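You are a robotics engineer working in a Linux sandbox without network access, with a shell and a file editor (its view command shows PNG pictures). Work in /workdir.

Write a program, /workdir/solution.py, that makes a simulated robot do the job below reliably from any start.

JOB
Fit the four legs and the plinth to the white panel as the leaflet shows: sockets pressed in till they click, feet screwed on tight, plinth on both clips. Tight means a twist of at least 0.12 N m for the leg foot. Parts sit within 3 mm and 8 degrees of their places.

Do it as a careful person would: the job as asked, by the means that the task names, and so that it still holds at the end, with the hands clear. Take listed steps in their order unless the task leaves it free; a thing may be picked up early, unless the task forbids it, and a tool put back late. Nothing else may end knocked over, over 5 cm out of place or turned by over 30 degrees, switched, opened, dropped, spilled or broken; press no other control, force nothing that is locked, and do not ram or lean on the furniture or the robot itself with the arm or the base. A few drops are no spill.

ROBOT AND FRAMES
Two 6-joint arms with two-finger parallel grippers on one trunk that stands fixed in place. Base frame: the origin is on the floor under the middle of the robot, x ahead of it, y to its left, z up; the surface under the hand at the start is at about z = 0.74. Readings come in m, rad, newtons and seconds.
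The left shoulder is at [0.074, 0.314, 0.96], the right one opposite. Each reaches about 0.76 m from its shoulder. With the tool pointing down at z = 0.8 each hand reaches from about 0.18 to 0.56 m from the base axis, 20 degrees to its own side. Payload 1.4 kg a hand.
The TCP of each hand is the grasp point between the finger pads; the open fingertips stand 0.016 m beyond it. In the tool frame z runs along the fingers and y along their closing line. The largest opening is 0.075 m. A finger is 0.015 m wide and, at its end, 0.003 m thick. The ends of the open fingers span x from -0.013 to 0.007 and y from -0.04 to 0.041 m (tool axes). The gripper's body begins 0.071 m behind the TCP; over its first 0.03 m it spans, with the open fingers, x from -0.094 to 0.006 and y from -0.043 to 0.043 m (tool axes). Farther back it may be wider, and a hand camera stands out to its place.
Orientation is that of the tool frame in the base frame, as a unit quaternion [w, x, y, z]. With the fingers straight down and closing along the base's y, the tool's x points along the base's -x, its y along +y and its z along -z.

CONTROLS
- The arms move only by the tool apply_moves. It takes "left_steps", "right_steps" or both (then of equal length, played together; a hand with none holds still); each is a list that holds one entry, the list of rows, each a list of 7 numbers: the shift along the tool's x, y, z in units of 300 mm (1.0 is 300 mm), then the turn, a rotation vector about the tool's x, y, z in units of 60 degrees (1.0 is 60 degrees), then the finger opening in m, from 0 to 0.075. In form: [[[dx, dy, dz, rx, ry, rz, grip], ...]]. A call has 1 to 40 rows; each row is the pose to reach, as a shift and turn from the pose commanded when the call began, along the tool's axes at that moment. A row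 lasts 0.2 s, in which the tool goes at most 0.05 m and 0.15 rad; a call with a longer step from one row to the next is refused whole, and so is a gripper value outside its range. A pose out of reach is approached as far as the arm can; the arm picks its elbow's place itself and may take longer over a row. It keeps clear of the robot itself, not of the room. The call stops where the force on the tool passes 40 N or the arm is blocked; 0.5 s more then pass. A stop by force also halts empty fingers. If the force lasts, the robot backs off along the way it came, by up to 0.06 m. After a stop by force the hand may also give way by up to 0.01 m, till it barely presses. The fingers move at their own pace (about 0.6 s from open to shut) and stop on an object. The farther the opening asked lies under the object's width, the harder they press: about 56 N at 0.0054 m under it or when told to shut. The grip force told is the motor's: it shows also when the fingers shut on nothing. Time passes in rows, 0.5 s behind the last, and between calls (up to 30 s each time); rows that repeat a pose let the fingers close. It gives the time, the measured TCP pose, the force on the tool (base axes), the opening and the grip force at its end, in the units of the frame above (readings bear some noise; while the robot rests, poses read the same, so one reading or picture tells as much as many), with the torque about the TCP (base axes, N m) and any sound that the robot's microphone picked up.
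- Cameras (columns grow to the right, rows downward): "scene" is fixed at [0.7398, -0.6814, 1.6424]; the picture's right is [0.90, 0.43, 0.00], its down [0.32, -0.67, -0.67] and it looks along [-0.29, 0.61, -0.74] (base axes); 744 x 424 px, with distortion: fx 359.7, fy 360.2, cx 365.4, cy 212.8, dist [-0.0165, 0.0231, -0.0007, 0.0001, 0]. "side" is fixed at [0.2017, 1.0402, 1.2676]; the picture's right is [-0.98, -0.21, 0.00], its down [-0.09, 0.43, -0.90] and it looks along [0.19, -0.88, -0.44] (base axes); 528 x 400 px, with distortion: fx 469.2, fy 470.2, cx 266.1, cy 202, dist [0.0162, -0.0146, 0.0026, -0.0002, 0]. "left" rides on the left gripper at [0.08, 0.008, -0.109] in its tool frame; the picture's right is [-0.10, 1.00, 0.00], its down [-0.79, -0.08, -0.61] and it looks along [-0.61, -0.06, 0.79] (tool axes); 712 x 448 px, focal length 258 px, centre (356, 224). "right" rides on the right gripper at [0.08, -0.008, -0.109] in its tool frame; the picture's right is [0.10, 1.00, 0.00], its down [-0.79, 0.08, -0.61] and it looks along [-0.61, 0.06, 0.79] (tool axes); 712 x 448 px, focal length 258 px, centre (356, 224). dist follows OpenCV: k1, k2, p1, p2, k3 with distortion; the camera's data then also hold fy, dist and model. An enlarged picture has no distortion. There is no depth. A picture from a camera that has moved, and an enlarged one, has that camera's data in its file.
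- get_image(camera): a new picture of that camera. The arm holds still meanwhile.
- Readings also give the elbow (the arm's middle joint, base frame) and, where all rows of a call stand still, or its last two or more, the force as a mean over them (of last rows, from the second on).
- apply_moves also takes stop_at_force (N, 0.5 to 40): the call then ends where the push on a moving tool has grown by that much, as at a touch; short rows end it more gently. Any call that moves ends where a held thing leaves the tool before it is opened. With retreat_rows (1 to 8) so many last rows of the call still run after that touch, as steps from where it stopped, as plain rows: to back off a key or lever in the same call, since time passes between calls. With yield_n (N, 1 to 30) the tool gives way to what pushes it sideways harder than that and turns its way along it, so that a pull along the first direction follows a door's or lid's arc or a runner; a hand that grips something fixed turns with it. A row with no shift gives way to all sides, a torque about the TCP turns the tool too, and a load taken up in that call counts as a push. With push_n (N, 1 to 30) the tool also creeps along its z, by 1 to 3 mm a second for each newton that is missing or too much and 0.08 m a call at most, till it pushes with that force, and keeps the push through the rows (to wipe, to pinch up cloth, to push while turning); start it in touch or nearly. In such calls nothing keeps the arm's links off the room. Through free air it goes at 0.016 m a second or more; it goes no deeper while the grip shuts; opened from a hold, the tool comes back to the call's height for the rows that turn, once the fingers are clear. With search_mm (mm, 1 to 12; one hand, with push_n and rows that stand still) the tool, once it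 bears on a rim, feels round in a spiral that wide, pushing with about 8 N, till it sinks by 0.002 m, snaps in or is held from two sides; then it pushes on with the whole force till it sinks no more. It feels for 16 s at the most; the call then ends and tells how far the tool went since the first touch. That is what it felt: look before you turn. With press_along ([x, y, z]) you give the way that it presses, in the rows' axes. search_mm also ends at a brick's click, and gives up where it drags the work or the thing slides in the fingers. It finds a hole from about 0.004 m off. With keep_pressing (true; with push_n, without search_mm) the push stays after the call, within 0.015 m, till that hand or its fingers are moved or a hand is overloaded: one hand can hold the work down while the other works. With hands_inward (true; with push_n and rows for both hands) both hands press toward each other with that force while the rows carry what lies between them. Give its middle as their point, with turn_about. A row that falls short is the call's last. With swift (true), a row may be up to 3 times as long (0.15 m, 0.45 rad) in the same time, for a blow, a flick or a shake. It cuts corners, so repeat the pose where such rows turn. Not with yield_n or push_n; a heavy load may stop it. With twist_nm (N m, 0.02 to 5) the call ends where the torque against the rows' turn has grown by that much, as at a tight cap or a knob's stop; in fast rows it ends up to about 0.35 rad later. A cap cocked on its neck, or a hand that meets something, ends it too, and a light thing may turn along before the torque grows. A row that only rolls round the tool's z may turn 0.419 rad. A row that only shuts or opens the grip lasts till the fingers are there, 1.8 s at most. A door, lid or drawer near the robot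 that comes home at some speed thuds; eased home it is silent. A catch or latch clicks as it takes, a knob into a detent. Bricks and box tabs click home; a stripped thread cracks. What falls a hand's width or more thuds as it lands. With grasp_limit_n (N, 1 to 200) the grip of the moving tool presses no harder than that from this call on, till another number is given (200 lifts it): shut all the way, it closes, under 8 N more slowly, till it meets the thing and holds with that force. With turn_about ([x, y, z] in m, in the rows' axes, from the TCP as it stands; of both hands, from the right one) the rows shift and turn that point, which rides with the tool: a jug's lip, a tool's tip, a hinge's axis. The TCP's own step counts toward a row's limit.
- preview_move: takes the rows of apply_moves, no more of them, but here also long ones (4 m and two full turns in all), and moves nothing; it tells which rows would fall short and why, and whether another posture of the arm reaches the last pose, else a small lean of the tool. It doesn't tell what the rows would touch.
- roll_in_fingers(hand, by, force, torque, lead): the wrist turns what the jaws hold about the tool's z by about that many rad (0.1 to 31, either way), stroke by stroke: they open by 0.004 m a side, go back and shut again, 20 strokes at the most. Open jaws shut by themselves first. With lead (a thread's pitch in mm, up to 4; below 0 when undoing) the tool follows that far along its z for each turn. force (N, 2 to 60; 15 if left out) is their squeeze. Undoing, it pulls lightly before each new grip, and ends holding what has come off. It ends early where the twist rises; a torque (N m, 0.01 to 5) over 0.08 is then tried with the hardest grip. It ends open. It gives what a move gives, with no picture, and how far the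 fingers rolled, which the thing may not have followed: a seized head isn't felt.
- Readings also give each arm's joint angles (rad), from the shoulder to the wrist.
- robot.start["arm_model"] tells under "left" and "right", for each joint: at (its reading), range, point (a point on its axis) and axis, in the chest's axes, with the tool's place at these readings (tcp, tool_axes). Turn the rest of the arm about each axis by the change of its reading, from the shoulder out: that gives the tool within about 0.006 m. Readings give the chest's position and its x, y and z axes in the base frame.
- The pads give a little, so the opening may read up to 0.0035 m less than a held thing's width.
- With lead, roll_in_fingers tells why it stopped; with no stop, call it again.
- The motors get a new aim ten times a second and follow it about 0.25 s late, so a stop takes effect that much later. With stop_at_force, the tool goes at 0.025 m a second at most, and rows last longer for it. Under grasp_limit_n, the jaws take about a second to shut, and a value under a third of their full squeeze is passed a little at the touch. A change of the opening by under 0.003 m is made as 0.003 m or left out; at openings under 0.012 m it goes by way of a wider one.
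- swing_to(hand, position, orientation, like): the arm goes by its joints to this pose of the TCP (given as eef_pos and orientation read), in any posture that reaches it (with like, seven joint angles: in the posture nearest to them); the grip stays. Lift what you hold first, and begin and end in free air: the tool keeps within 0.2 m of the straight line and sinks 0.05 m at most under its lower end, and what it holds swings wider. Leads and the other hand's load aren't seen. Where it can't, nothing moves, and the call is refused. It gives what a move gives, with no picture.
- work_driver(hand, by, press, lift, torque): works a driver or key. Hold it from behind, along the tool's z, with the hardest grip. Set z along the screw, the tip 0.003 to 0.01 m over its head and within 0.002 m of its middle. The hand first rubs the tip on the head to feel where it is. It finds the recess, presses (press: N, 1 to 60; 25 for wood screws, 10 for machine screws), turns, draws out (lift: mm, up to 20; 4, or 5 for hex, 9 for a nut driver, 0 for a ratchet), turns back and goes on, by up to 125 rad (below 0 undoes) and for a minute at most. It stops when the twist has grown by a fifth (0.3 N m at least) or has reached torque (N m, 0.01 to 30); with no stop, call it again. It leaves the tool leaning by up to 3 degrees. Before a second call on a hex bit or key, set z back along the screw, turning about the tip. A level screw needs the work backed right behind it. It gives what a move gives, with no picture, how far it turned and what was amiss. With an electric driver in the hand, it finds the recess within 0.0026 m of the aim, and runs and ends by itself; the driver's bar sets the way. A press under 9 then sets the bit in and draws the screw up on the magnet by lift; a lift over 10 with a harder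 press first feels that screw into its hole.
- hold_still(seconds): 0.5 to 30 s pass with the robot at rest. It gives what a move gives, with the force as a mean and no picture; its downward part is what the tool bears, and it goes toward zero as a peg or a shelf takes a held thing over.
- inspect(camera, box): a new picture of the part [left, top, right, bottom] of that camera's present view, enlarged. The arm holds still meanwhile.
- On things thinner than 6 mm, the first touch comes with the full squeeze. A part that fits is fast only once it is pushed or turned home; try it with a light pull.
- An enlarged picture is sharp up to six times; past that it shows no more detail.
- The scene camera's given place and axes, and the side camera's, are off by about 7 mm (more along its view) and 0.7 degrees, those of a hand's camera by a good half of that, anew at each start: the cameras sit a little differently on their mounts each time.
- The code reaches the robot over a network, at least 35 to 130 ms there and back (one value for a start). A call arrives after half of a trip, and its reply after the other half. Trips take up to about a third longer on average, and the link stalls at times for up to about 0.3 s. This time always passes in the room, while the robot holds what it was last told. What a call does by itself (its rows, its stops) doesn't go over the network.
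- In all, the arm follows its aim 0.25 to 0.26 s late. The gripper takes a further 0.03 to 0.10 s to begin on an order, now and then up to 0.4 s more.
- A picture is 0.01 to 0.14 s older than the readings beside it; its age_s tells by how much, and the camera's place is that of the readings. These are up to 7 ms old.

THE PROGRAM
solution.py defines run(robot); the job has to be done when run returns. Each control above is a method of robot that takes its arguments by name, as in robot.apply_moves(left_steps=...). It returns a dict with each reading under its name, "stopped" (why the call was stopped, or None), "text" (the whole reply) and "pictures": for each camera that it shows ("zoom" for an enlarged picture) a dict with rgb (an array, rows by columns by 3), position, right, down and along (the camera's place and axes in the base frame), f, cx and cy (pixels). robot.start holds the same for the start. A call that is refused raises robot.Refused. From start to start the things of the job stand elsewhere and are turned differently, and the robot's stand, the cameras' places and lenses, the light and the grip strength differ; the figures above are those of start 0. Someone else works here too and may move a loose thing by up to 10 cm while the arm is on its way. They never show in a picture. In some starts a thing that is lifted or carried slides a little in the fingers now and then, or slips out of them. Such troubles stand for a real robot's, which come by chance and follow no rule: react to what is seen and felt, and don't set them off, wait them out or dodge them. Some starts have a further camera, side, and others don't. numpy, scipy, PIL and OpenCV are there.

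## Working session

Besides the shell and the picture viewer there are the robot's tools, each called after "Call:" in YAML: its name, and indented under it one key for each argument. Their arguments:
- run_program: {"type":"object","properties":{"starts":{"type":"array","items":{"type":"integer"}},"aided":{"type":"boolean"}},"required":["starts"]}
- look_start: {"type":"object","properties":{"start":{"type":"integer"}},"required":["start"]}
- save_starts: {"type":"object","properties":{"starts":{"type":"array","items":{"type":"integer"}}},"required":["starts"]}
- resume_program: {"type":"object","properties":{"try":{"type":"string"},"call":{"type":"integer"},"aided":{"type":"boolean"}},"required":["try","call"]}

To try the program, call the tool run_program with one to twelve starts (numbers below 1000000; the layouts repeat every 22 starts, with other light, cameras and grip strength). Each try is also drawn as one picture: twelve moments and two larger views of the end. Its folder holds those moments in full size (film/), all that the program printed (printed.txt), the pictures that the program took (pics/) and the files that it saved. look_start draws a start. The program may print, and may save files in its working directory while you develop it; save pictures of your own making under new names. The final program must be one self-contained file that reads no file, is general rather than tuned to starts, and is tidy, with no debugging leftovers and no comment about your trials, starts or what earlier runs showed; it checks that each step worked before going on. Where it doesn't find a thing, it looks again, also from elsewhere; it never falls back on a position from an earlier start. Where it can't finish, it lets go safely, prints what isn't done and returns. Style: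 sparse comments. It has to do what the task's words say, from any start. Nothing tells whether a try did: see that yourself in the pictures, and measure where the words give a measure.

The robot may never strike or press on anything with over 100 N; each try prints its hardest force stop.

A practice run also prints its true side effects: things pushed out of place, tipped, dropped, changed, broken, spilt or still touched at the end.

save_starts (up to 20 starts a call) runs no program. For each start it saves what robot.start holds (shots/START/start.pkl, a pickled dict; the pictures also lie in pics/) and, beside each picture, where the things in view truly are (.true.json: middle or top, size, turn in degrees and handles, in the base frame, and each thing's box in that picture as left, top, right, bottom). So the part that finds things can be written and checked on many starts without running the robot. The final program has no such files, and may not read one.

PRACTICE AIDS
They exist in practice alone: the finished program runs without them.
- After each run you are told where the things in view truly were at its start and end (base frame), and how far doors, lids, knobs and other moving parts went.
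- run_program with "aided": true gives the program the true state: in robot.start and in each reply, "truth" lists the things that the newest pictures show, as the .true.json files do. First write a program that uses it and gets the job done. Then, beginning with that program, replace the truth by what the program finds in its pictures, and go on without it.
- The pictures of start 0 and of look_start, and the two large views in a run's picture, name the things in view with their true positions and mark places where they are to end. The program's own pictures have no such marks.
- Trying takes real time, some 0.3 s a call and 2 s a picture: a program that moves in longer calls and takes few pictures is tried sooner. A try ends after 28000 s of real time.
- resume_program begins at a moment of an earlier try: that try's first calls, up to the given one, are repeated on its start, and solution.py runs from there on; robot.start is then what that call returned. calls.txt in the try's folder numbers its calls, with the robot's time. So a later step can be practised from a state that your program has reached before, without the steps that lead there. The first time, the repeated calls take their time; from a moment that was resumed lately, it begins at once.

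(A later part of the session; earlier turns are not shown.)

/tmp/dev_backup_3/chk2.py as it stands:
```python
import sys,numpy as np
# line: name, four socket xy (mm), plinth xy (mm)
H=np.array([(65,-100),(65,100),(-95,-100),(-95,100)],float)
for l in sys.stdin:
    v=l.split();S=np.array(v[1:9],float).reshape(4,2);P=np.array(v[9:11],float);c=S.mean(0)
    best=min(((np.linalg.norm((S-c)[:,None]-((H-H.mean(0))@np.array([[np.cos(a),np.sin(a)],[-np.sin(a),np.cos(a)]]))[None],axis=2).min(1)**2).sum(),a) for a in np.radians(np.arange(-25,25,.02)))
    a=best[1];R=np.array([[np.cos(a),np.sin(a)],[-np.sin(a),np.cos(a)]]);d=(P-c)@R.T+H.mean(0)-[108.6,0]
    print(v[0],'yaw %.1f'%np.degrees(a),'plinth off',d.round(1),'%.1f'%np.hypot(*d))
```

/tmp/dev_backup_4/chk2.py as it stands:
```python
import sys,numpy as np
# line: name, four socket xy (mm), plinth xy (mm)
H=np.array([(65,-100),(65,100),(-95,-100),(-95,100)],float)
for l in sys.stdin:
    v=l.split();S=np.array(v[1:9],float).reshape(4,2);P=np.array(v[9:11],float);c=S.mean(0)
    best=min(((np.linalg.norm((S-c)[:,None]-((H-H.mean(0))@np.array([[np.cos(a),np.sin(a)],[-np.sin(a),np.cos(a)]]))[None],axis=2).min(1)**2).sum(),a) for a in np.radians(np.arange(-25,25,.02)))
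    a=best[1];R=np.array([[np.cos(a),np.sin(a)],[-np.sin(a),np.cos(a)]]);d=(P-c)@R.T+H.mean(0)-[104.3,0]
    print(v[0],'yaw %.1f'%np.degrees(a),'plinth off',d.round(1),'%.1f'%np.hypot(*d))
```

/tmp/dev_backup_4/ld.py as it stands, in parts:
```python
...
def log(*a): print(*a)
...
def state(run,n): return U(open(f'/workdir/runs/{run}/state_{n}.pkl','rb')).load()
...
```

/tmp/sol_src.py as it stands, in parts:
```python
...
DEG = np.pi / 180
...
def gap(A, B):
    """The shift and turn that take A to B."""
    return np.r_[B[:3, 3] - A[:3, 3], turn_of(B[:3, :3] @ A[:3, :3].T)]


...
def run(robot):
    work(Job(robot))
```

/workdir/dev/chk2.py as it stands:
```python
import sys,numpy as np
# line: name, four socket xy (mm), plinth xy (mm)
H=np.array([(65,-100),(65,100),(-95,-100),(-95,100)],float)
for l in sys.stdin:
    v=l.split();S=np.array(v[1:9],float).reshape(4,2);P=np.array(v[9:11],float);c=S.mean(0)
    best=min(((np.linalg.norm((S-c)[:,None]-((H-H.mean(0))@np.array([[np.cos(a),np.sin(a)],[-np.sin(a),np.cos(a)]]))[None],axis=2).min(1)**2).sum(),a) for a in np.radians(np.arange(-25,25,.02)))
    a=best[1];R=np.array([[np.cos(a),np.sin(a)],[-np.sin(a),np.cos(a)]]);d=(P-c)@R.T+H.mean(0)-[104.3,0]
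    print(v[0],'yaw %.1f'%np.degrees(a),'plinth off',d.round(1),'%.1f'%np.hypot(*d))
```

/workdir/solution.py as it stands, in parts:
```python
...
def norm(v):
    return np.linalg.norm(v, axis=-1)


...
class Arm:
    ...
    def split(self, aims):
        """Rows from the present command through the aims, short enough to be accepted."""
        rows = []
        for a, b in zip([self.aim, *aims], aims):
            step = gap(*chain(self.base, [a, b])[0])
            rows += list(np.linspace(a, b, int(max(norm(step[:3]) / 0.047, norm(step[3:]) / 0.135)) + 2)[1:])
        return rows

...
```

View /workdir/runs/069_start21/film.png

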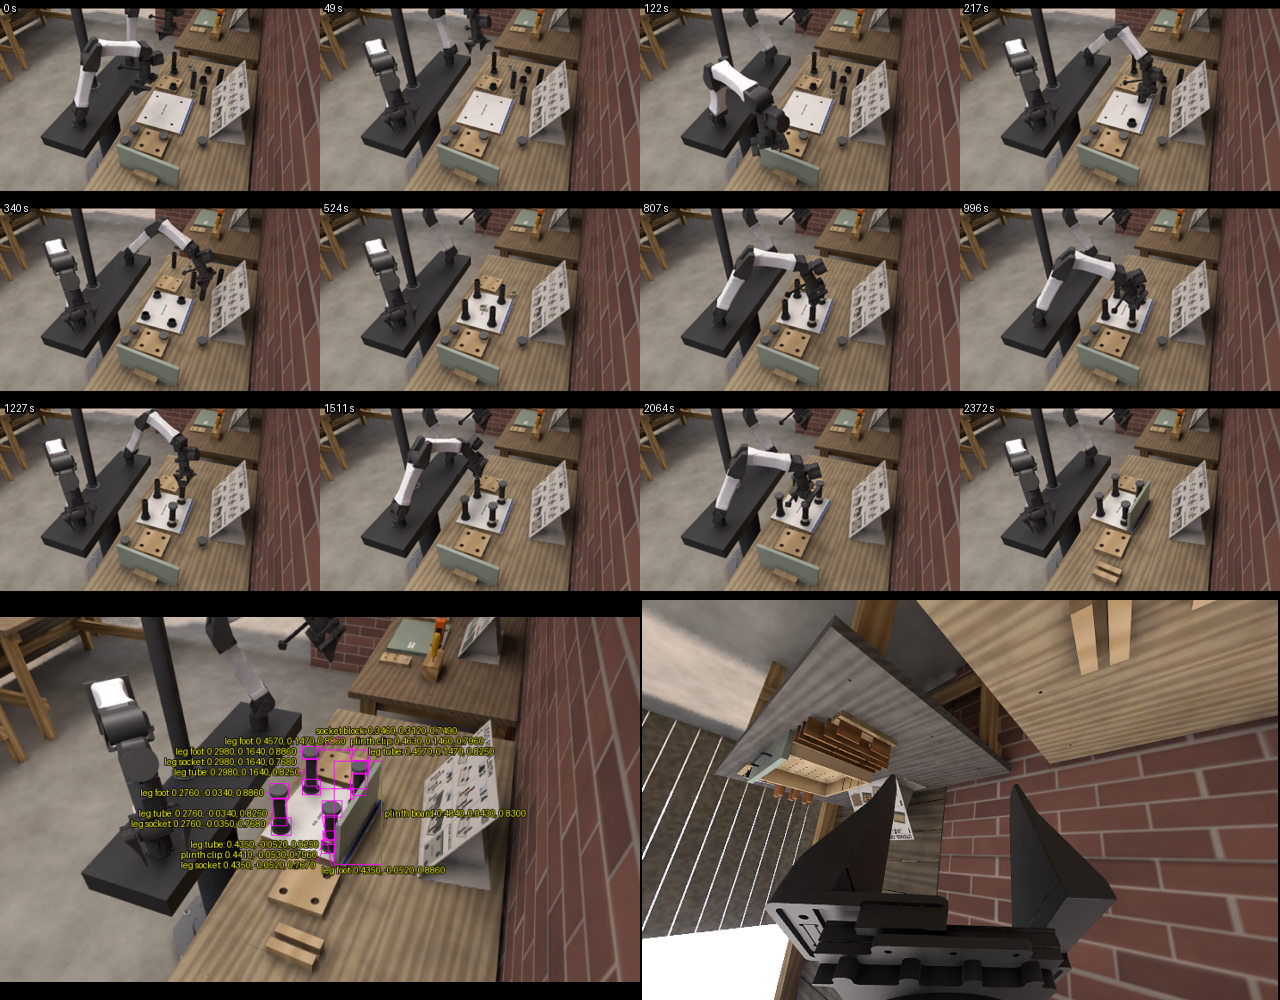

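Call:
run_program:
  starts: [66,67,68,69,71,73,74,75,76,77,42,43]

```text
start 66: the program ran to its end; ended at 2491 s after 1521 calls; force stops 0; side effects: none; picture: runs/070_start66/film.png
truly, at the start (base frame, m): leg tube middle [0.327, 0.551, 0.803], turned -177.0 degrees; leg tube middle [0.63, 0.395, 0.803], turned -165.0 degrees; leg tube middle [0.38, 0.546, 0.803], turned -6.0 degrees; leg tube middle [0.587, 0.25, 0.803], turned 83.0 degrees; plinth clip middle [0.436, 0.48, 0.748], turned 169.0 degrees; plinth clip middle [0.649, 0.501, 0.748], turned -98.0 degrees; plinth board middle [0.483, -0.346, 0.82], turned 176.0 degrees; leg socket middle [0.319, 0.438, 0.76], turned 172.0 degrees; leg socket middle [0.294, 0.271, 0.761], turned 79.0 degrees; leg socket middle [0.495, 0.362, 0.761], turned -69.0 degrees; leg socket middle [0.516, 0.272, 0.76], turned -19.0 degrees; leg foot middle [0.316, -0.186, 0.762], turned -17.0 degrees; leg foot middle [0.62, -0.17, 0.762], turned 180.0 degrees; leg foot middle [0.462, -0.459, 0.762], turned 180.0 degrees; leg foot middle [0.486, -0.242, 0.768], turned -88.0 degrees; socket block middle [0.394, 0.311, 0.749], turned -90.0 degrees
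truly, at the end (base frame, m): leg tube middle [0.343, 0.162, 0.825], turned 21.0 degrees; leg tube middle [0.469, -0.061, 0.825], turned 48.0 degrees; leg tube middle [0.31, -0.035, 0.825], turned -163.0 degrees; leg tube middle [0.501, 0.136, 0.825], turned -19.0 degrees; plinth clip middle [0.476, -0.062, 0.796], turned -100.0 degrees; plinth clip middle [0.507, 0.135, 0.796], turned -99.0 degrees; plinth board middle [0.525, 0.031, 0.83], turned -99.0 degrees; leg socket middle [0.501, 0.136, 0.767], turned 113.0 degrees; leg socket middle [0.343, 0.162, 0.767], turned 0.0 degrees; leg socket middle [0.469, -0.061, 0.767], turned -131.0 degrees; leg socket middle [0.311, -0.036, 0.768], turned -88.0 degrees; leg foot middle [0.501, 0.136, 0.886], turned -67.0 degrees; leg foot middle [0.343, 0.162, 0.886], turned 134.0 degrees; leg foot middle [0.469, -0.061, 0.886], turned 132.0 degrees; leg foot middle [0.31, -0.035, 0.886], turned -148.0 degrees; socket block middle [0.394, 0.311, 0.749], turned -90.0 degrees
All steps are done.

start 67: the program ran to its end; ended at 2672 s after 1602 calls; force stops 0; side effects: none; picture: runs/070_start67/film.png
truly, at the start (base frame, m): leg tube middle [0.667, 0.414, 0.803], turned 178.0 degrees; leg tube middle [0.611, 0.155, 0.803], turned -30.0 degrees; leg tube middle [0.643, 0.349, 0.803], turned 94.0 degrees; leg tube middle [0.519, 0.331, 0.803], turned -145.0 degrees; plinth clip middle [0.625, 0.254, 0.748], turned -110.0 degrees; plinth clip middle [0.535, 0.209, 0.748], turned -44.0 degrees; plinth board middle [0.51, -0.488, 0.82], turned 167.0 degrees; leg socket middle [0.313, 0.493, 0.76], turned -49.0 degrees; leg socket middle [0.311, 0.159, 0.761], turned 77.0 degrees; leg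 socket middle [0.435, 0.327, 0.76], turned -115.0 degrees; leg socket middle [0.484, 0.46, 0.76], turned 118.0 degrees; leg foot middle [0.413, -0.302, 0.768], turned -88.0 degrees; leg foot middle [0.32, -0.303, 0.762], turned 169.0 degrees; leg foot middle [0.612, -0.292, 0.762], turned 0.0 degrees; leg foot middle [0.504, -0.387, 0.768], turned -88.0 degrees; end unit floor middle [0.46, -0.05, 0.749], turned -90.0 degrees
truly, at the end (base frame, m): leg tube middle [0.351, 0.059, 0.825], turned 36.0 degrees; leg tube middle [0.505, 0.016, 0.825], turned -149.0 degrees; leg tube middle [0.297, -0.133, 0.825], turned -66.0 degrees; leg tube middle [0.451, -0.177, 0.825], turned 72.0 degrees; plinth clip middle [0.512, 0.014, 0.796], turned -106.0 degrees; plinth clip middle [0.458, -0.179, 0.796], turned -106.0 degrees; plinth board middle [0.516, -0.092, 0.83], turned -106.0 degrees; leg socket middle [0.35, 0.059, 0.767], turned -143.0 degrees; leg socket middle [0.451, -0.176, 0.768], turned -71.0 degrees; leg socket middle [0.297, -0.134, 0.767], turned 169.0 degrees; leg socket middle [0.505, 0.016, 0.767], turned 51.0 degrees; leg foot middle [0.297, -0.133, 0.886], turned -163.0 degrees; leg foot middle [0.505, 0.016, 0.886], turned 102.0 degrees; leg foot middle [0.451, -0.177, 0.886], turned -74.0 degrees; leg foot middle [0.351, 0.059, 0.886], turned -121.0 degrees; foot block middle [0.458, -0.344, 0.752], turned -88.0 degrees
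fit clip (far left leg): the fingers missed the clip
All steps are done.

start 68: the program ran to its end; ended at 2565 s after 1605 calls; force stops 0; side effects: none; picture: runs/070_start68/film.png
truly, at the start (base frame, m): leg tube middle [0.3, 0.429, 0.803], turned -15.0 degrees; leg tube middle [0.439, 0.523, 0.803], turned 159.0 degrees; leg tube middle [0.582, 0.303, 0.803], turned 83.0 degrees; leg tube middle [0.588, 0.471, 0.803], turned 169.0 degrees; plinth clip middle [0.506, 0.33, 0.748], turned 109.0 degrees; plinth clip middle [0.528, 0.224, 0.748], turned -166.0 degrees; plinth board middle [0.455, -0.43, 0.82], turned -172.0 degrees; leg socket middle [0.236, 0.325, 0.76], turned -127.0 degrees; leg socket middle [0.246, 0.232, 0.76], turned -71.0 degrees; leg socket middle [0.486, 0.416, 0.76], turned 25.0 degrees; leg socket middle [0.406, 0.225, 0.767], turned -90.0 degrees; leg foot middle [0.359, -0.254, 0.768], turned -84.0 degrees; leg foot middle [0.644, -0.254, 0.762], turned 115.0 degrees; leg foot middle [0.264, -0.205, 0.762], turned 110.0 degrees; leg foot middle [0.455, -0.332, 0.768], turned -84.0 degrees; socket block middle [0.362, 0.269, 0.749], turned -90.0 degrees
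truly, at the end (base frame, m): leg tube middle [0.295, 0.117, 0.825], turned 164.0 degrees; leg tube middle [0.453, 0.094, 0.825], turned 13.0 degrees; leg tube middle [0.424, -0.104, 0.825], turned -54.0 degrees; leg tube middle [0.265, -0.081, 0.825], turned 6.0 degrees; plinth clip middle [0.43, -0.105, 0.796], turned -98.0 degrees; plinth clip middle [0.459, 0.093, 0.796], turned -98.0 degrees; plinth board middle [0.477, -0.011, 0.83], turned -98.0 degrees; leg socket middle [0.295, 0.117, 0.768], turned -106.0 degrees; leg socket middle [0.266, -0.081, 0.768], turned 20.0 degrees; leg socket middle [0.424, -0.104, 0.767], turned -46.0 degrees; leg socket middle [0.453, 0.094, 0.767], turned 160.0 degrees; leg foot middle [0.424, -0.104, 0.886], turned -162.0 degrees; leg foot middle [0.294, 0.117, 0.886], turned 54.0 degrees; leg foot middle [0.453, 0.094, 0.886], turned 65.0 degrees; leg foot middle [0.265, -0.081, 0.886], turned -124.0 degrees; plinth rest middle [0.455, -0.432, 0.757], turned -82.0 degrees
All steps are done.

start 69: the program ran to its end; ended at 2579 s after 1526 calls; force stops 0; side effects: none; picture: runs/070_start69/film.png
truly, at the start (base frame, m): leg tube middle [0.367, 0.498, 0.803], turned 76.0 degrees; leg tube middle [0.538, 0.553, 0.803], turned -91.0 degrees; leg tube middle [0.558, 0.332, 0.803], turned 159.0 degrees; leg tube middle [0.435, 0.505, 0.803], turned -42.0 degrees; plinth clip middle [0.622, 0.422, 0.748], turned 1.0 degrees; plinth clip middle [0.537, 0.405, 0.748], turned -128.0 degrees; plinth board middle [0.495, -0.309, 0.82], turned 175.0 degrees; leg socket middle [0.293, 0.571, 0.76], turned 16.0 degrees; leg socket middle [0.299, 0.324, 0.761], turned 38.0 degrees; leg socket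 middle [0.444, 0.414, 0.767], turned -90.0 degrees; leg socket middle [0.3, 0.408, 0.761], turned 172.0 degrees; leg foot middle [0.338, -0.126, 0.762], turned -115.0 degrees; leg foot middle [0.547, -0.414, 0.762], turned -106.0 degrees; leg foot middle [0.337, -0.213, 0.762], turned -71.0 degrees; leg foot middle [0.636, -0.115, 0.762], turned -154.0 degrees; end unit floor middle [0.46, 0.1, 0.749], turned -90.0 degrees
truly, at the end (base frame, m): leg tube middle [0.506, 0.177, 0.825], turned -69.0 degrees; leg tube middle [0.352, 0.217, 0.825], turned 131.0 degrees; leg tube middle [0.301, 0.024, 0.825], turned 25.0 degrees; leg tube middle [0.455, -0.017, 0.825], turned 160.0 degrees; plinth clip middle [0.462, -0.019, 0.796], turned -105.0 degrees; plinth clip middle [0.513, 0.175, 0.796], turned -105.0 degrees; plinth board middle [0.519, 0.069, 0.83], turned -105.0 degrees; leg socket middle [0.455, -0.017, 0.768], turned -81.0 degrees; leg socket middle [0.301, 0.024, 0.768], turned -101.0 degrees; leg socket middle [0.506, 0.176, 0.767], turned -135.0 degrees; leg socket middle [0.351, 0.217, 0.767], turned 101.0 degrees; leg foot middle [0.506, 0.177, 0.886], turned -175.0 degrees; leg foot middle [0.301, 0.024, 0.886], turned -143.0 degrees; leg foot middle [0.455, -0.017, 0.886], turned -144.0 degrees; leg foot middle [0.352, 0.217, 0.886], turned 159.0 degrees; socket block middle [0.399, 0.371, 0.749], turned -89.0 degrees
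fit plinth: a part slipped out of the fingers
All steps are done.

start 71: the program ran to its end; ended at 2386 s after 1455 calls; force stops 0; side effects: none; picture: runs/070_start71/film.png
truly, at the start (base frame, m): leg tube middle [0.466, 0.488, 0.803], turned 155.0 degrees; leg tube middle [0.381, 0.408, 0.803], turned 88.0 degrees; leg tube middle [0.603, 0.474, 0.803], turned -64.0 degrees; leg tube middle [0.693, 0.376, 0.803], turned 137.0 degrees; plinth clip middle [0.63, 0.273, 0.748], turned 175.0 degrees; plinth clip middle [0.589, 0.198, 0.748], turned -83.0 degrees; plinth board middle [0.569, -0.392, 0.82], turned 177.0 degrees; leg socket middle [0.309, 0.26, 0.76], turned -55.0 degrees; leg socket middle [0.362, 0.535, 0.76], turned 48.0 degrees; leg socket middle [0.501, 0.316, 0.767], turned -98.0 degrees; leg socket middle [0.489, 0.229, 0.767], turned -98.0 degrees; leg foot middle [0.318, -0.242, 0.762], turned 106.0 degrees; leg foot middle [0.337, -0.335, 0.762], turned 110.0 degrees; leg foot middle [0.673, -0.22, 0.762], turned -31.0 degrees; leg foot middle [0.519, -0.309, 0.768], turned -89.0 degrees; end unit floor middle [0.46, 0.0, 0.749], turned -90.0 degrees
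truly, at the end (base frame, m): leg tube middle [0.308, -0.084, 0.825], turned -13.0 degrees; leg tube middle [0.5, 0.085, 0.825], turned -38.0 degrees; leg tube middle [0.465, -0.112, 0.825], turned 145.0 degrees; leg tube middle [0.343, 0.113, 0.825], turned 14.0 degrees; plinth clip middle [0.506, 0.084, 0.796], turned -100.0 degrees; plinth clip middle [0.471, -0.113, 0.796], turned -100.0 degrees; plinth board middle [0.521, -0.019, 0.83], turned -100.0 degrees; leg socket middle [0.466, -0.112, 0.768], turned -108.0 degrees; leg socket middle [0.343, 0.113, 0.768], turned -30.0 degrees; leg socket middle [0.308, -0.084, 0.767], turned -162.0 degrees; leg socket middle [0.501, 0.085, 0.767], turned -120.0 degrees; leg foot middle [0.5, 0.085, 0.886], turned 61.0 degrees; leg foot middle [0.465, -0.112, 0.886], turned 83.0 degrees; leg foot middle [0.343, 0.113, 0.886], turned -81.0 degrees; leg foot middle [0.308, -0.084, 0.886], turned -97.0 degrees
All steps are done.

start 73: the program ran to its end; ended at 2154 s after 1281 calls; force stops 0; side effects: none; picture: runs/070_start73/film.png
truly, at the start (base frame, m): leg tube middle [0.523, 0.49, 0.803], turned 117.0 degrees; leg tube middle [0.282, 0.463, 0.803], turned 171.0 degrees; leg tube middle [0.48, 0.258, 0.803], turned -69.0 degrees; leg tube middle [0.425, 0.568, 0.803], turned 99.0 degrees; plinth clip middle [0.358, 0.481, 0.748], turned 58.0 degrees; plinth clip middle [0.546, 0.256, 0.748], turned 9.0 degrees; plinth board middle [0.441, -0.384, 0.82], turned 178.0 degrees; leg socket middle [0.523, 0.374, 0.76], turned -136.0 degrees; leg socket middle [0.225, 0.318, 0.76], turned 91.0 degrees; leg socket middle [0.406, 0.385, 0.767], turned -94.0 degrees; leg socket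 middle [0.401, 0.297, 0.767], turned -94.0 degrees; leg foot middle [0.266, -0.171, 0.762], turned 172.0 degrees; leg foot middle [0.291, -0.272, 0.762], turned 35.0 degrees; leg foot middle [0.465, -0.184, 0.768], turned -91.0 degrees; leg foot middle [0.596, -0.102, 0.762], turned 14.0 degrees; plinth rest middle [0.441, -0.388, 0.757], turned -92.0 degrees
truly, at the end (base frame, m): leg tube middle [0.436, -0.044, 0.825], turned -39.0 degrees; leg tube middle [0.299, 0.172, 0.825], turned 8.0 degrees; leg tube middle [0.458, 0.155, 0.825], turned -175.0 degrees; leg tube middle [0.277, -0.026, 0.825], turned -75.0 degrees; plinth clip middle [0.442, -0.044, 0.796], turned -96.0 degrees; plinth clip middle [0.464, 0.154, 0.796], turned -96.0 degrees; plinth board middle [0.486, 0.051, 0.83], turned -96.0 degrees; leg socket middle [0.458, 0.155, 0.767], turned -174.0 degrees; leg socket middle [0.299, 0.173, 0.767], turned 125.0 degrees; leg socket middle [0.277, -0.026, 0.768], turned -162.0 degrees; leg socket middle [0.436, -0.044, 0.767], turned -143.0 degrees; leg foot middle [0.458, 0.155, 0.886], turned 128.0 degrees; leg foot middle [0.276, -0.026, 0.886], turned -57.0 degrees; leg foot middle [0.436, -0.044, 0.886], turned -161.0 degrees; leg foot middle [0.299, 0.172, 0.886], turned -42.0 degrees; plinth rest middle [0.441, -0.387, 0.757], turned -92.0 degrees
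All steps are done.

start 74: the program ran to its end; ended at 2513 s after 1568 calls; force stops 0; side effects: none; picture: runs/070_start74/film.png
truly, at the start (base frame, m): leg tube middle [0.435, 0.36, 0.803], turned -158.0 degrees; leg tube middle [0.411, 0.453, 0.803], turned -90.0 degrees; leg tube middle [0.629, 0.066, 0.803], turned 5.0 degrees; leg tube middle [0.628, 0.243, 0.803], turned 64.0 degrees; plinth clip middle [0.629, 0.412, 0.748], turned -169.0 degrees; plinth clip middle [0.545, 0.188, 0.748], turned 114.0 degrees; plinth board middle [0.502, -0.448, 0.82], turned -179.0 degrees; leg socket middle [0.335, 0.315, 0.761], turned -131.0 degrees; leg socket middle [0.301, 0.207, 0.761], turned 61.0 degrees; leg socket middle [0.531, 0.469, 0.76], turned -64.0 degrees; leg socket middle [0.556, 0.273, 0.76], turned 4.0 degrees; leg foot middle [0.421, -0.275, 0.768], turned -89.0 degrees; leg foot middle [0.333, -0.263, 0.762], turned 135.0 degrees; leg foot middle [0.57, -0.312, 0.758], turned 88.0 degrees; leg foot middle [0.666, -0.222, 0.762], turned -4.0 degrees; end unit floor middle [0.46, -0.05, 0.749], turned -90.0 degrees
truly, at the end (base frame, m): leg tube middle [0.5, 0.046, 0.825], turned 72.0 degrees; leg tube middle [0.312, -0.128, 0.825], turned 105.0 degrees; leg tube middle [0.471, -0.152, 0.825], turned -86.0 degrees; leg tube middle [0.343, 0.07, 0.825], turned -48.0 degrees; plinth clip middle [0.507, 0.044, 0.796], turned -100.0 degrees; plinth clip middle [0.477, -0.154, 0.796], turned -100.0 degrees; plinth board middle [0.525, -0.059, 0.83], turned -98.0 degrees; leg socket middle [0.501, 0.046, 0.767], turned 106.0 degrees; leg socket middle [0.471, -0.152, 0.767], turned -79.0 degrees; leg socket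 middle [0.343, 0.07, 0.767], turned -92.0 degrees; leg socket middle [0.312, -0.128, 0.768], turned -55.0 degrees; leg foot middle [0.471, -0.152, 0.886], turned -165.0 degrees; leg foot middle [0.5, 0.046, 0.886], turned 71.0 degrees; leg foot middle [0.343, 0.07, 0.886], turned 80.0 degrees; leg foot middle [0.312, -0.128, 0.886], turned -76.0 degrees; plinth rest middle [0.502, -0.452, 0.757], turned -89.0 degrees
All steps are done.

start 75: the program ran to its end; ended at 2238 s after 1374 calls; force stops 0; side effects: none; picture: runs/070_start75/film.png
truly, at the start (base frame, m): leg tube middle [0.33, 0.42, 0.803], turned -98.0 degrees; leg tube middle [0.544, 0.414, 0.803], turned -23.0 degrees; leg tube middle [0.381, 0.296, 0.803], turned -10.0 degrees; leg tube middle [0.608, 0.208, 0.803], turned -10.0 degrees; plinth clip middle [0.621, 0.33, 0.748], turned 18.0 degrees; plinth clip middle [0.524, 0.226, 0.748], turned 168.0 degrees; plinth board middle [0.521, -0.52, 0.82], turned 171.0 degrees; leg socket middle [0.289, 0.231, 0.761], turned -165.0 degrees; leg socket middle [0.583, 0.134, 0.76], turned -33.0 degrees; leg socket middle [0.464, 0.322, 0.76], turned -13.0 degrees; leg socket middle [0.444, 0.126, 0.767], turned -90.0 degrees; leg foot middle [0.34, -0.41, 0.762], turned -136.0 degrees; leg foot middle [0.421, -0.409, 0.768], turned -90.0 degrees; leg foot middle [0.658, -0.253, 0.762], turned -100.0 degrees; leg foot middle [0.595, -0.359, 0.762], turned -115.0 degrees; end unit floor middle [0.46, -0.1, 0.749], turned -90.0 degrees
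truly, at the end (base frame, m): leg tube middle [0.348, 0.021, 0.825], turned 102.0 degrees; leg tube middle [0.506, 0.0, 0.825], turned -140.0 degrees; leg tube middle [0.48, -0.198, 0.825], turned -145.0 degrees; leg tube middle [0.322, -0.177, 0.825], turned -152.0 degrees; plinth clip middle [0.513, -0.001, 0.796], turned -98.0 degrees; plinth clip middle [0.486, -0.199, 0.796], turned -99.0 degrees; plinth board middle [0.532, -0.104, 0.83], turned -98.0 degrees; leg socket middle [0.506, 0.0, 0.767], turned 77.0 degrees; leg socket middle [0.322, -0.177, 0.767], turned -79.0 degrees; leg socket middle [0.348, 0.021, 0.768], turned -101.0 degrees; leg socket middle [0.48, -0.198, 0.768], turned -141.0 degrees; leg foot middle [0.322, -0.177, 0.886], turned 171.0 degrees; leg foot middle [0.347, 0.022, 0.886], turned -118.0 degrees; leg foot middle [0.506, 0.0, 0.886], turned -159.0 degrees; leg foot middle [0.48, -0.198, 0.886], turned 176.0 degrees; foot block middle [0.465, -0.365, 0.752], turned -90.0 degrees
All steps are done.

start 76: the program ran to its end; ended at 2366 s after 1390 calls; force stops 0; side effects: none; picture: runs/070_start76/film.png
truly, at the start (base frame, m): leg tube middle [0.326, 0.491, 0.803], turned 89.0 degrees; leg tube middle [0.427, 0.391, 0.803], turned -5.0 degrees; leg tube middle [0.496, 0.467, 0.803], turned 165.0 degrees; leg tube middle [0.644, 0.233, 0.803], turned 125.0 degrees; plinth clip middle [0.582, 0.435, 0.748], turned 50.0 degrees; plinth clip middle [0.535, 0.213, 0.748], turned 102.0 degrees; plinth board middle [0.486, -0.448, 0.82], turned -177.0 degrees; leg socket middle [0.599, 0.348, 0.76], turned -68.0 degrees; leg socket middle [0.405, 0.522, 0.76], turned 175.0 degrees; leg socket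 middle [0.302, 0.36, 0.76], turned 30.0 degrees; leg socket middle [0.436, 0.233, 0.767], turned -80.0 degrees; leg foot middle [0.629, -0.214, 0.762], turned 78.0 degrees; leg foot middle [0.329, -0.207, 0.762], turned -37.0 degrees; leg foot middle [0.701, -0.315, 0.762], turned 12.0 degrees; leg foot middle [0.666, -0.109, 0.762], turned 150.0 degrees; socket block middle [0.386, 0.269, 0.749], turned -80.0 degrees
truly, at the end (base frame, m): leg tube middle [0.318, -0.095, 0.825], turned -94.0 degrees; leg tube middle [0.507, 0.078, 0.825], turned -124.0 degrees; leg tube middle [0.476, -0.12, 0.825], turned 15.0 degrees; leg tube middle [0.349, 0.103, 0.825], turned 4.0 degrees; plinth clip middle [0.483, -0.121, 0.796], turned -99.0 degrees; plinth clip middle [0.514, 0.077, 0.796], turned -99.0 degrees; plinth board middle [0.53, -0.028, 0.83], turned -99.0 degrees; leg socket middle [0.507, 0.078, 0.767], turned -99.0 degrees; leg socket middle [0.318, -0.095, 0.768], turned 65.0 degrees; leg socket middle [0.349, 0.103, 0.767], turned 29.0 degrees; leg socket middle [0.477, -0.12, 0.767], turned -123.0 degrees; leg foot middle [0.476, -0.12, 0.886], turned -2.0 degrees; leg foot middle [0.507, 0.078, 0.886], turned -89.0 degrees; leg foot middle [0.349, 0.103, 0.886], turned -32.0 degrees; leg foot middle [0.317, -0.095, 0.886], turned 56.0 degrees; plinth rest middle [0.486, -0.453, 0.757], turned -88.0 degrees
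All steps are done.

start 77: the program ran to its end; ended at 2249 s after 1440 calls; force stops 0; side effects: none; picture: runs/070_start77/film.png
truly, at the start (base frame, m): leg tube middle [0.321, 0.497, 0.803], turned 113.0 degrees; leg tube middle [0.426, 0.529, 0.803], turned 22.0 degrees; leg tube middle [0.496, 0.456, 0.803], turned -108.0 degrees; leg tube middle [0.499, 0.543, 0.803], turned 109.0 degrees; plinth clip middle [0.626, 0.539, 0.748], turned -78.0 degrees; plinth clip middle [0.602, 0.323, 0.748], turned -90.0 degrees; plinth board middle [0.496, -0.395, 0.82], turned -177.0 degrees; leg socket middle [0.309, 0.419, 0.76], turned -173.0 degrees; leg socket middle [0.31, 0.283, 0.761], turned -74.0 degrees; leg socket middle [0.628, 0.404, 0.76], turned 170.0 degrees; leg socket middle [0.518, 0.275, 0.76], turned -70.0 degrees; leg foot middle [0.682, -0.125, 0.762], turned 4.0 degrees; leg foot middle [0.337, -0.166, 0.762], turned 55.0 degrees; leg foot middle [0.52, -0.167, 0.768], turned -90.0 degrees; leg foot middle [0.336, -0.301, 0.762], turned -166.0 degrees; plinth rest middle [0.497, -0.399, 0.757], turned -87.0 degrees
truly, at the end (base frame, m): leg tube middle [0.505, 0.144, 0.825], turned -33.0 degrees; leg tube middle [0.477, -0.054, 0.825], turned -159.0 degrees; leg tube middle [0.319, -0.032, 0.825], turned 104.0 degrees; leg tube middle [0.347, 0.166, 0.825], turned -44.0 degrees; plinth clip middle [0.511, 0.143, 0.796], turned -98.0 degrees; plinth clip middle [0.483, -0.055, 0.796], turned -98.0 degrees; plinth board middle [0.53, 0.04, 0.83], turned -98.0 degrees; leg socket middle [0.506, 0.144, 0.767], turned -152.0 degrees; leg socket middle [0.319, -0.032, 0.768], turned -104.0 degrees; leg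 socket middle [0.347, 0.166, 0.767], turned 109.0 degrees; leg socket middle [0.478, -0.054, 0.767], turned -110.0 degrees; leg foot middle [0.347, 0.166, 0.886], turned -59.0 degrees; leg foot middle [0.505, 0.144, 0.886], turned 2.0 degrees; leg foot middle [0.477, -0.054, 0.886], turned 171.0 degrees; leg foot middle [0.319, -0.031, 0.886], turned 149.0 degrees; socket block middle [0.409, 0.325, 0.749], turned -90.0 degrees
fit socket (far right leg): the fingers missed the socket
All steps are done.

start 42: the program ran to its end; ended at 2234 s after 1329 calls; force stops 0; side effects: none; picture: runs/070_start42/film.png
truly, at the start (base frame, m): leg tube middle [0.498, 0.524, 0.803], turned 37.0 degrees; leg tube middle [0.512, 0.38, 0.803], turned 168.0 degrees; leg tube middle [0.593, 0.333, 0.803], turned 49.0 degrees; leg tube middle [0.482, 0.293, 0.803], turned -81.0 degrees; plinth clip middle [0.57, 0.208, 0.748], turned 74.0 degrees; plinth clip middle [0.632, 0.455, 0.748], turned -144.0 degrees; plinth board middle [0.432, -0.397, 0.82], turned -174.0 degrees; leg socket middle [0.242, 0.312, 0.76], turned 89.0 degrees; leg socket middle [0.306, 0.226, 0.767], turned -90.0 degrees; leg socket middle [0.394, 0.314, 0.767], turned -90.0 degrees; leg socket middle [0.398, 0.444, 0.76], turned -144.0 degrees; leg foot middle [0.296, -0.231, 0.762], turned -75.0 degrees; leg foot middle [0.519, -0.535, 0.762], turned 127.0 degrees; leg foot middle [0.288, -0.325, 0.762], turned 179.0 degrees; leg foot middle [0.514, -0.293, 0.762], turned 140.0 degrees; socket block middle [0.35, 0.27, 0.749], turned -90.0 degrees
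truly, at the end (base frame, m): leg tube middle [0.27, -0.084, 0.825], turned -144.0 degrees; leg tube middle [0.298, 0.114, 0.825], turned 37.0 degrees; leg tube middle [0.429, -0.106, 0.825], turned -99.0 degrees; leg tube middle [0.456, 0.092, 0.825], turned 163.0 degrees; plinth clip middle [0.435, -0.107, 0.796], turned -98.0 degrees; plinth clip middle [0.462, 0.092, 0.796], turned -98.0 degrees; plinth board middle [0.48, -0.012, 0.83], turned -98.0 degrees; leg socket middle [0.298, 0.114, 0.767], turned -36.0 degrees; leg socket middle [0.456, 0.092, 0.767], turned -174.0 degrees; leg socket middle [0.271, -0.084, 0.768], turned 52.0 degrees; leg socket middle [0.429, -0.106, 0.767], turned 137.0 degrees; leg foot middle [0.456, 0.092, 0.886], turned -127.0 degrees; leg foot middle [0.429, -0.106, 0.886], turned 79.0 degrees; leg foot middle [0.298, 0.113, 0.886], turned -152.0 degrees; leg foot middle [0.27, -0.084, 0.886], turned 81.0 degrees; plinth rest middle [0.433, -0.4, 0.757], turned -84.0 degrees
All steps are done.

start 43: the program ran to its end; ended at 2263 s after 1321 calls; force stops 0; side effects: none; picture: runs/070_start43/film.png
truly, at the start (base frame, m): leg tube middle [0.665, 0.426, 0.803], turned 8.0 degrees; leg tube middle [0.311, 0.527, 0.803], turned 34.0 degrees; leg tube middle [0.596, 0.2, 0.803], turned 175.0 degrees; leg tube middle [0.503, 0.335, 0.803], turned 37.0 degrees; plinth clip middle [0.438, 0.553, 0.748], turned -135.0 degrees; plinth clip middle [0.526, 0.261, 0.748], turned 152.0 degrees; plinth board middle [0.46, -0.38, 0.82], turned 175.0 degrees; leg socket middle [0.556, 0.421, 0.76], turned 125.0 degrees; leg socket middle [0.336, 0.452, 0.76], turned 69.0 degrees; leg socket middle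 [0.566, 0.552, 0.76], turned 159.0 degrees; leg socket middle [0.386, 0.265, 0.767], turned -94.0 degrees; leg foot middle [0.297, -0.168, 0.762], turned 152.0 degrees; leg foot middle [0.284, -0.255, 0.762], turned 174.0 degrees; leg foot middle [0.464, -0.163, 0.768], turned -91.0 degrees; leg foot middle [0.662, -0.122, 0.762], turned -6.0 degrees; end unit floor middle [0.41, 0.05, 0.749], turned -90.0 degrees
truly, at the end (base frame, m): leg tube middle [0.291, 0.166, 0.825], turned -139.0 degrees; leg tube middle [0.267, -0.032, 0.825], turned -156.0 degrees; leg tube middle [0.426, -0.051, 0.825], turned 64.0 degrees; leg tube middle [0.449, 0.147, 0.825], turned -82.0 degrees; plinth clip middle [0.432, -0.052, 0.796], turned -97.0 degrees; plinth clip middle [0.455, 0.147, 0.796], turned -97.0 degrees; plinth board middle [0.476, 0.045, 0.83], turned -97.0 degrees; leg socket middle [0.291, 0.167, 0.767], turned 64.0 degrees; leg socket middle [0.267, -0.032, 0.768], turned -19.0 degrees; leg socket middle [0.426, -0.051, 0.767], turned 86.0 degrees; leg socket middle [0.45, 0.147, 0.767], turned -161.0 degrees; leg foot middle [0.449, 0.147, 0.886], turned 103.0 degrees; leg foot middle [0.266, -0.032, 0.886], turned 54.0 degrees; leg foot middle [0.426, -0.051, 0.886], turned -152.0 degrees; leg foot middle [0.291, 0.166, 0.886], turned -48.0 degrees; socket block middle [0.346, 0.312, 0.749], turned -94.0 degrees
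All steps are done.
```

```bash
cd /workdir/dev; cat > /tmp/in2.txt <<'EOF'
66 501 136 343 162 469 -61 311 -36 525 31
67 350 59 451 -176 297 -134 505 16 516 -92
68 295 117 266 -81 424 -104 453 94 477 -11
69 455 -17 301 24 506 176 351 217 519 69
71 466 -112 343 113 308 -84 501 85 521 -19
73 458 155 299 173 277 -26 436 -44 486 51
74 501 46 471 -152 343 70 312 -128 525 -59
75 506 0 322 -177 348 21 480 -198 532 -104
76 507 78 318 -95 349 103 477 -120 530 -28
77 506 144 319 -32 347 166 478 -54 530 40
42 298 114 456 92 271 -84 429 -106 480 -12
43 291 167 267 -32 426 -51 450 147 476 45
EOF
python3 chk2.py < /tmp/in2.txt
python3 - <<'EOF'
import numpy as np
# panel shift: start centres lie on x in {410,460}, y in steps of 50
for f in ('/tmp/in.txt','/tmp/in2.txt'):
    for l in open(f):
        v=l.split();S=np.array(v[1:9],float).reshape(4,2);c=S.mean(0);P=np.array(v[9:11],float)
        d=(P-c)/np.linalg.norm(P-c);m=c+15*d
        print(v[0],m.round(),end=' | ')
    print()
EOF
cd /workdir; for r in runs/069_start20 runs/070_start43; do cmp solution.py $r/solution.py && echo same; done
grep -n "open(\|pickle\|imwrite\|truth\|log(\|show(\|checkpoint\|snapshot\|print(" solution.py; wc -l solution.py; cat runs/069_*/printed.txt runs/070_*/printed.txt | sort | uniq -c
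```

```text
66 yaw -9.2 plinth off [ 1.2 -0. ] 1.2
67 yaw -15.5 plinth off [ 0.6 -1.3] 1.4
68 yaw -8.3 plinth off [-0.5 -0.3] 0.6
69 yaw -14.7 plinth off [ 0.5 -0.5] 0.7
71 yaw -10.1 plinth off [-1.2  1.1] 1.7
73 yaw -6.4 plinth off [-0.  -0.3] 0.3
74 yaw -8.7 plinth off [0.3 0.1] 0.3
75 yaw -7.5 plinth off [-0.3  0.1] 0.3
76 yaw -8.8 plinth off [-0.4 -1.2] 1.3
77 yaw -8.0 plinth off [-0.7  0.5] 0.9
42 yaw -7.8 plinth off [-1.7 -0. ] 1.7
43 yaw -6.9 plinth off [-1.1  1.5] 1.9
20 [377.   9.] | 21 [381.  54.] | 56 [381.  46.] | 57 [368.  57.] | 58 [373. -45.] | 59 [ 370. -118.] | 60 [377.  52.] | 61 [421.  98.] | 62 [424.  -6.] | 63 [426. -89.] | 70 [380. -44.] | 72 [383. -37.] | 
66 [421.  48.] | 67 [415. -63.] | 68 [374.   4.] | 69 [418.  96.] | 71 [419.  -2.] | 73 [382.  63.] | 74 [422. -43.] | 75 [429. -90.] | 76 [428. -11.] | 77 [427.  54.] | 42 [378.   2.] | 43 [373.  56.] | 
same
same
448:    change = np.log(colour[1] + 10) - np.log(colour[0] + 10)
467:    level, faint = np.log(profile + 10), ~change.any(1, keepdims=True)
959:        worth = arm.truly(near)[:, 2, 3] + 0.025 * np.log(np.clip(free, 0, 0.03) + 0.003) + 10 * np.minimum(free, 0)
1105:    table = np.log(view.from_above(view.rgb * view.uncovered()[..., None], grid).reshape(-1, 3) + 8.0)
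1107:    wood = np.median(wood, 0) if len(wood) > 20 else np.log(WOOD * 0.8)
1108:    r, g, b = np.moveaxis(np.log(view.rgb + np.float32(8)) - np.float32(wood), -1, 0)
1288:                votes += facing ** 2 * np.log(0.22 * np.median(lit) / np.percentile(dark, 20))
2178:        rating = np.array([ndimage.minimum_filter1d(rating, 2 * span + 1, mode="wrap") + 0.8 * np.log(span) for span in spans])
2594:            print(f"{describe(*step)}: {fault}")
2604:            print(f"clearing the hands: {fault}")
2606:    print("Not done: " + ", ".join(left) if left else "All steps are done.")
2606 solution.py
     24 All steps are done.
      2 fit clip (far left leg): the fingers missed the clip
      1 fit foot (near left leg): no foot is to be seen
      1 fit foot (near left leg): the fingers missed the foot
      2 fit plinth: a part slipped out of the fingers
      1 fit socket (far left leg): the fingers missed the socket
      1 fit socket (far right leg): the fingers don't get round the socket
      1 fit socket (far right leg): the fingers missed the socket
```

View /workdir/runs/070_start69/film.png

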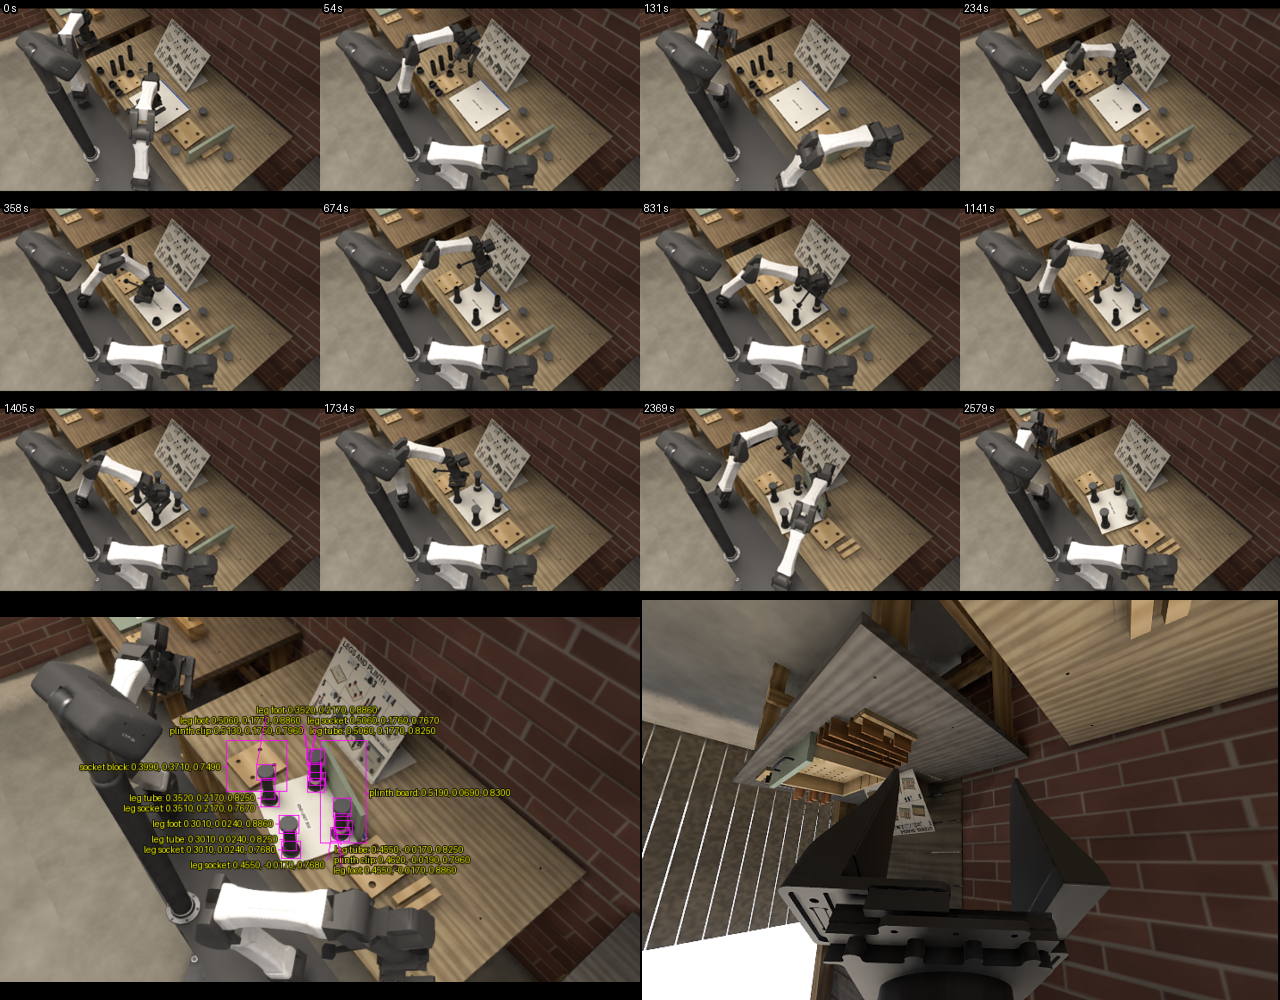

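```bash
cd /workdir/dev; cat > t30.py <<'EOF'
exec(open('ld.py').read())
import re
for f in sorted(glob.glob('/workdir/runs/06[2-8]_*/log.txt')):
    L=open(f).read();run=f.split('/')[-2]
    m=re.findall(r'== checkpoint (\d+) fit_plinth',L)
    if not m: continue
    try: B=state(run,int(m[-1]))[0]
    except Exception as e: print(run,e);continue
    g=gap(B.table,B.panel.T)
    planned=[np.array(x.split(),float) for x in re.findall(r'^draw .*\[([^\[\]]*)\]\s*$',L,re.M)]
    print(run,'layout',int(run.split('start')[1])%22,'planned',['%.0f'%(norm(p[:3])*1e3) for p in planned],'believed %.0f mm %.0f deg'%(norm(g[:3])*1e3,g[5]/DEG))
EOF
python3 t30.py
```

```text
062_start24 layout 2 planned ['36'] believed 34 mm -7 deg
062_start27 layout 5 planned ['41', '40', '41'] believed 43 mm -19 deg
062_start28 layout 6 planned ['29'] believed 31 mm -7 deg
062_start29 layout 7 planned ['28'] believed 27 mm -6 deg
062_start30 layout 8 planned ['38', '40'] believed 45 mm -12 deg
063_start22 layout 0 planned ['38'] believed 38 mm -8 deg
065_start32 layout 10 planned ['39'] believed 37 mm -10 deg
065_start34 layout 12 planned ['38'] believed 33 mm -7 deg
065_start35 layout 13 planned ['36'] believed 34 mm -8 deg
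065_start38 layout 16 planned ['28'] believed 32 mm -8 deg
065_start41 layout 19 planned ['41'] believed 47 mm -10 deg
066_start26 layout 4 planned ['30'] believed 31 mm -7 deg
066_start33 layout 11 planned ['36'] believed 37 mm -8 deg
066_start37 layout 15 planned ['38'] believed 38 mm -10 deg
066_start40 layout 18 planned ['38'] believed 35 mm -8 deg
066_start44 layout 0 planned ['37'] believed 36 mm -8 deg
066_start45 layout 1 planned ['42', '44'] believed 44 mm -11 deg
066_start46 layout 2 planned ['37'] believed 37 mm -8 deg
066_start47 layout 3 planned ['42', '38'] believed 43 mm -14 deg
068_start48 layout 4 planned ['37'] believed 40 mm -9 deg
068_start49 layout 5 planned ['39', '45'] believed 46 mm -16 deg
068_start50 layout 6 planned ['29'] believed 32 mm -7 deg
068_start51 layout 7 planned ['40', '40', '24'] believed 30 mm -6 deg
068_start52 layout 8 planned ['43'] believed 49 mm -11 deg
068_start54 layout 10 planned ['39'] believed 42 mm -11 deg
```

```bash
cd /workdir; for r in 068_start52 065_start41 062_start30 068_start49 066_start45 068_start54; do echo == $r; grep -E "^draw |^  drawn|^panel |^detour|^plinth grasp" runs/$r/log.txt | awk '/^draw /{p=1} p' | awk '/^  drawn/{last=$0;next} {if(last){print last;last=""} print}' | cut -c1-150; done; cat dev/e15.py; cat dev/cases.txt; grep "checkpoint" runs/068_start52/log.txt | tail -14
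```

```text
== 068_start52
draw -inf -> 1.76 right (-95, -100) [-0.06   0.025  0.   ] [-0.0426  0.0025  0.      0.      0.     -0.1823]
  drawn 5.699999999999999 [-63.9001  28.2882   0.473 ] [ 3.2 -0.7  1. ]
panel 0.88 371 [-3.1  6.5  0.2  1.6 -1.4 12.1]
plinth grasp right 4 2.4517157657255986 2.1241844893878534
plinth grasp right 4 2.1241844893878534 2.1241844893878534
== 065_start41
draw -inf -> 1.69 right (-95, -100) [-0.06   0.025  0.   ] [-0.0408  0.0069  0.      0.      0.     -0.1785]
  drawn 5.699999999999999 [-63.7577  28.0247   0.854 ] [ 1.6 -2.4  0.2]
panel 1.00 425 [-2.3  0.7  0.4  1.6  0.8 16.1]
plinth grasp right 4 2.456958086965976 2.0802999939571367
panel 0.99 600 [-0.3 -0.9  0.2  1.1  1.1 -1.1]
plinth grasp right 3 1.7688183019387844 2.0713361416504257
plinth grasp right 4 2.079999253684562 2.079999253684562
== 062_start30
draw -inf -> 1.91 left (-95, -100) [-0.05  0.02  0.  ] [-0.038   0.003   0.      0.      0.     -0.1565]
  drawn 4.1 [-44.8989  21.822    0.0601] [ 5.  -1.7  0.7]
panel 0.95 419 [ 2.9  4.6  0.1  0.1 -1.8 17.4]
draw 1.49 -> 1.99 right (-95, -100) [-0.01  0.    0.  ] [-0.0388  0.0079  0.      0.      0.     -0.1521]
  drawn 5.699999999999999 [-21.1261   0.0664   0.0289] [-3.5 -0.4  2.7]
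panel 0.86 360 [  2.8  -3.6  -0.1  -0.1  -0.4 -37.5]
plinth grasp right 3 2.5747650563384097 2.2648990222140357
== 068_start49
draw -inf -> 0.42 left (-95, -100) [-0.05   0.045  0.   ] [-0.0318  0.0231  0.      0.      0.     -0.2126]
  drawn 4.8999999999999995 [-50.6596  46.8711   0.2114] [ 2.5  0.1 -1.7]
panel 0.89 396 [-1.8  1.7 -0.1 -1.  -1.1 22. ]
draw -0.15 -> 0.92 right (65, -100) [-0.02  -0.025  0.   ] [-0.0447  0.0043  0.      0.      0.     -0.2779]
  drawn 2.5 [-19.9705 -21.4234   0.704 ] [2.8 3.  1.2]
panel 1.00 466 [-0.3  0.8 -0.1 -0.3  2.3  3.5]
plinth grasp right 4 2.5606517127709654 1.8536296842156426
== 066_start45
draw -inf -> -0.05 left (65, -100) [-0.06  -0.025  0.   ] [-0.0394 -0.0151  0.      0.      0.     -0.1928]
  drawn 2.5 [-56.572  -24.524    0.2744] [ 4.2 -3.8 -0.3]
panel 0.83 359 [-1.7  1.2 -0.1  0.2 -1.7 21.6]
draw 0.59 -> 1.05 right (-95, -100) [-0.01   0.015  0.   ] [-0.0441 -0.0051  0.      0.      0.     -0.2171]
  drawn 2.5 [-7.5987 10.7629 -0.6809] [ 3.4 -3.2 -1.7]
panel 1.00 414 [-0.8  0.7 -0.5  0.5  0.9  5.5]
plinth grasp right 4 2.5615921531055377 1.10702286113377
panel 0.99 295 [-0.1 -0.4  0.   5.6 -2.2 -0.5]
plinth grasp right 4 1.1544148610065543 1.1544148610065543
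== 068_start54
draw -inf -> 1.84 left (-95, -100) [-0.05   0.005  0.   ] [-0.0389 -0.0051  0.      0.      0.     -0.1178]
  drawn 4.8999999999999995 [-54.6353   6.4871   0.7821] [-7.   3.1 -1. ]
panel 0.92 410 [  2.7  -9.8  -0.   -0.2  -0.9 -68.1]
plinth grasp right 3 2.497998432172997 2.2211527437061616
CASES=[l.split() for l in open('/workdir/dev/cases.txt') if l.strip()]
def run2(robot):
    def off(c):
        B=restore(robot,c[0],int(c[1]))[0]
        return abs(max(a.reply['clock'] for a in B.arms)-robot.start['clock'])+sum(abs(np.array(a.reply[a.side+'_eef_pos'])-robot.start[a.side+'_eef_pos']).sum() for a in B.arms)*100
    c=min(CASES,key=off);log('case',c,off(c))
    B=upgrade(restore(robot,c[0],int(c[1]))[0])
    if len(c)>2: STEPS[:]=[s for s in STEPS if s[0] in c[2].split(',')]
    work(B,unsure=False)
062_start22 1375
== checkpoint 983 fit_foot
== checkpoint 1106 fit_foot
== checkpoint 1144 tighten
== checkpoint 1182 tighten
== checkpoint 1217 tighten
== checkpoint 1251 tighten
== checkpoint 1276 bring_into_reach
== checkpoint 1284 check_leg
== checkpoint 1295 check_leg
== checkpoint 1306 check_leg
== checkpoint 1317 check_leg
== checkpoint 1366 drawn
== checkpoint 1392 hover
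== checkpoint 1527 fit_plinth
```

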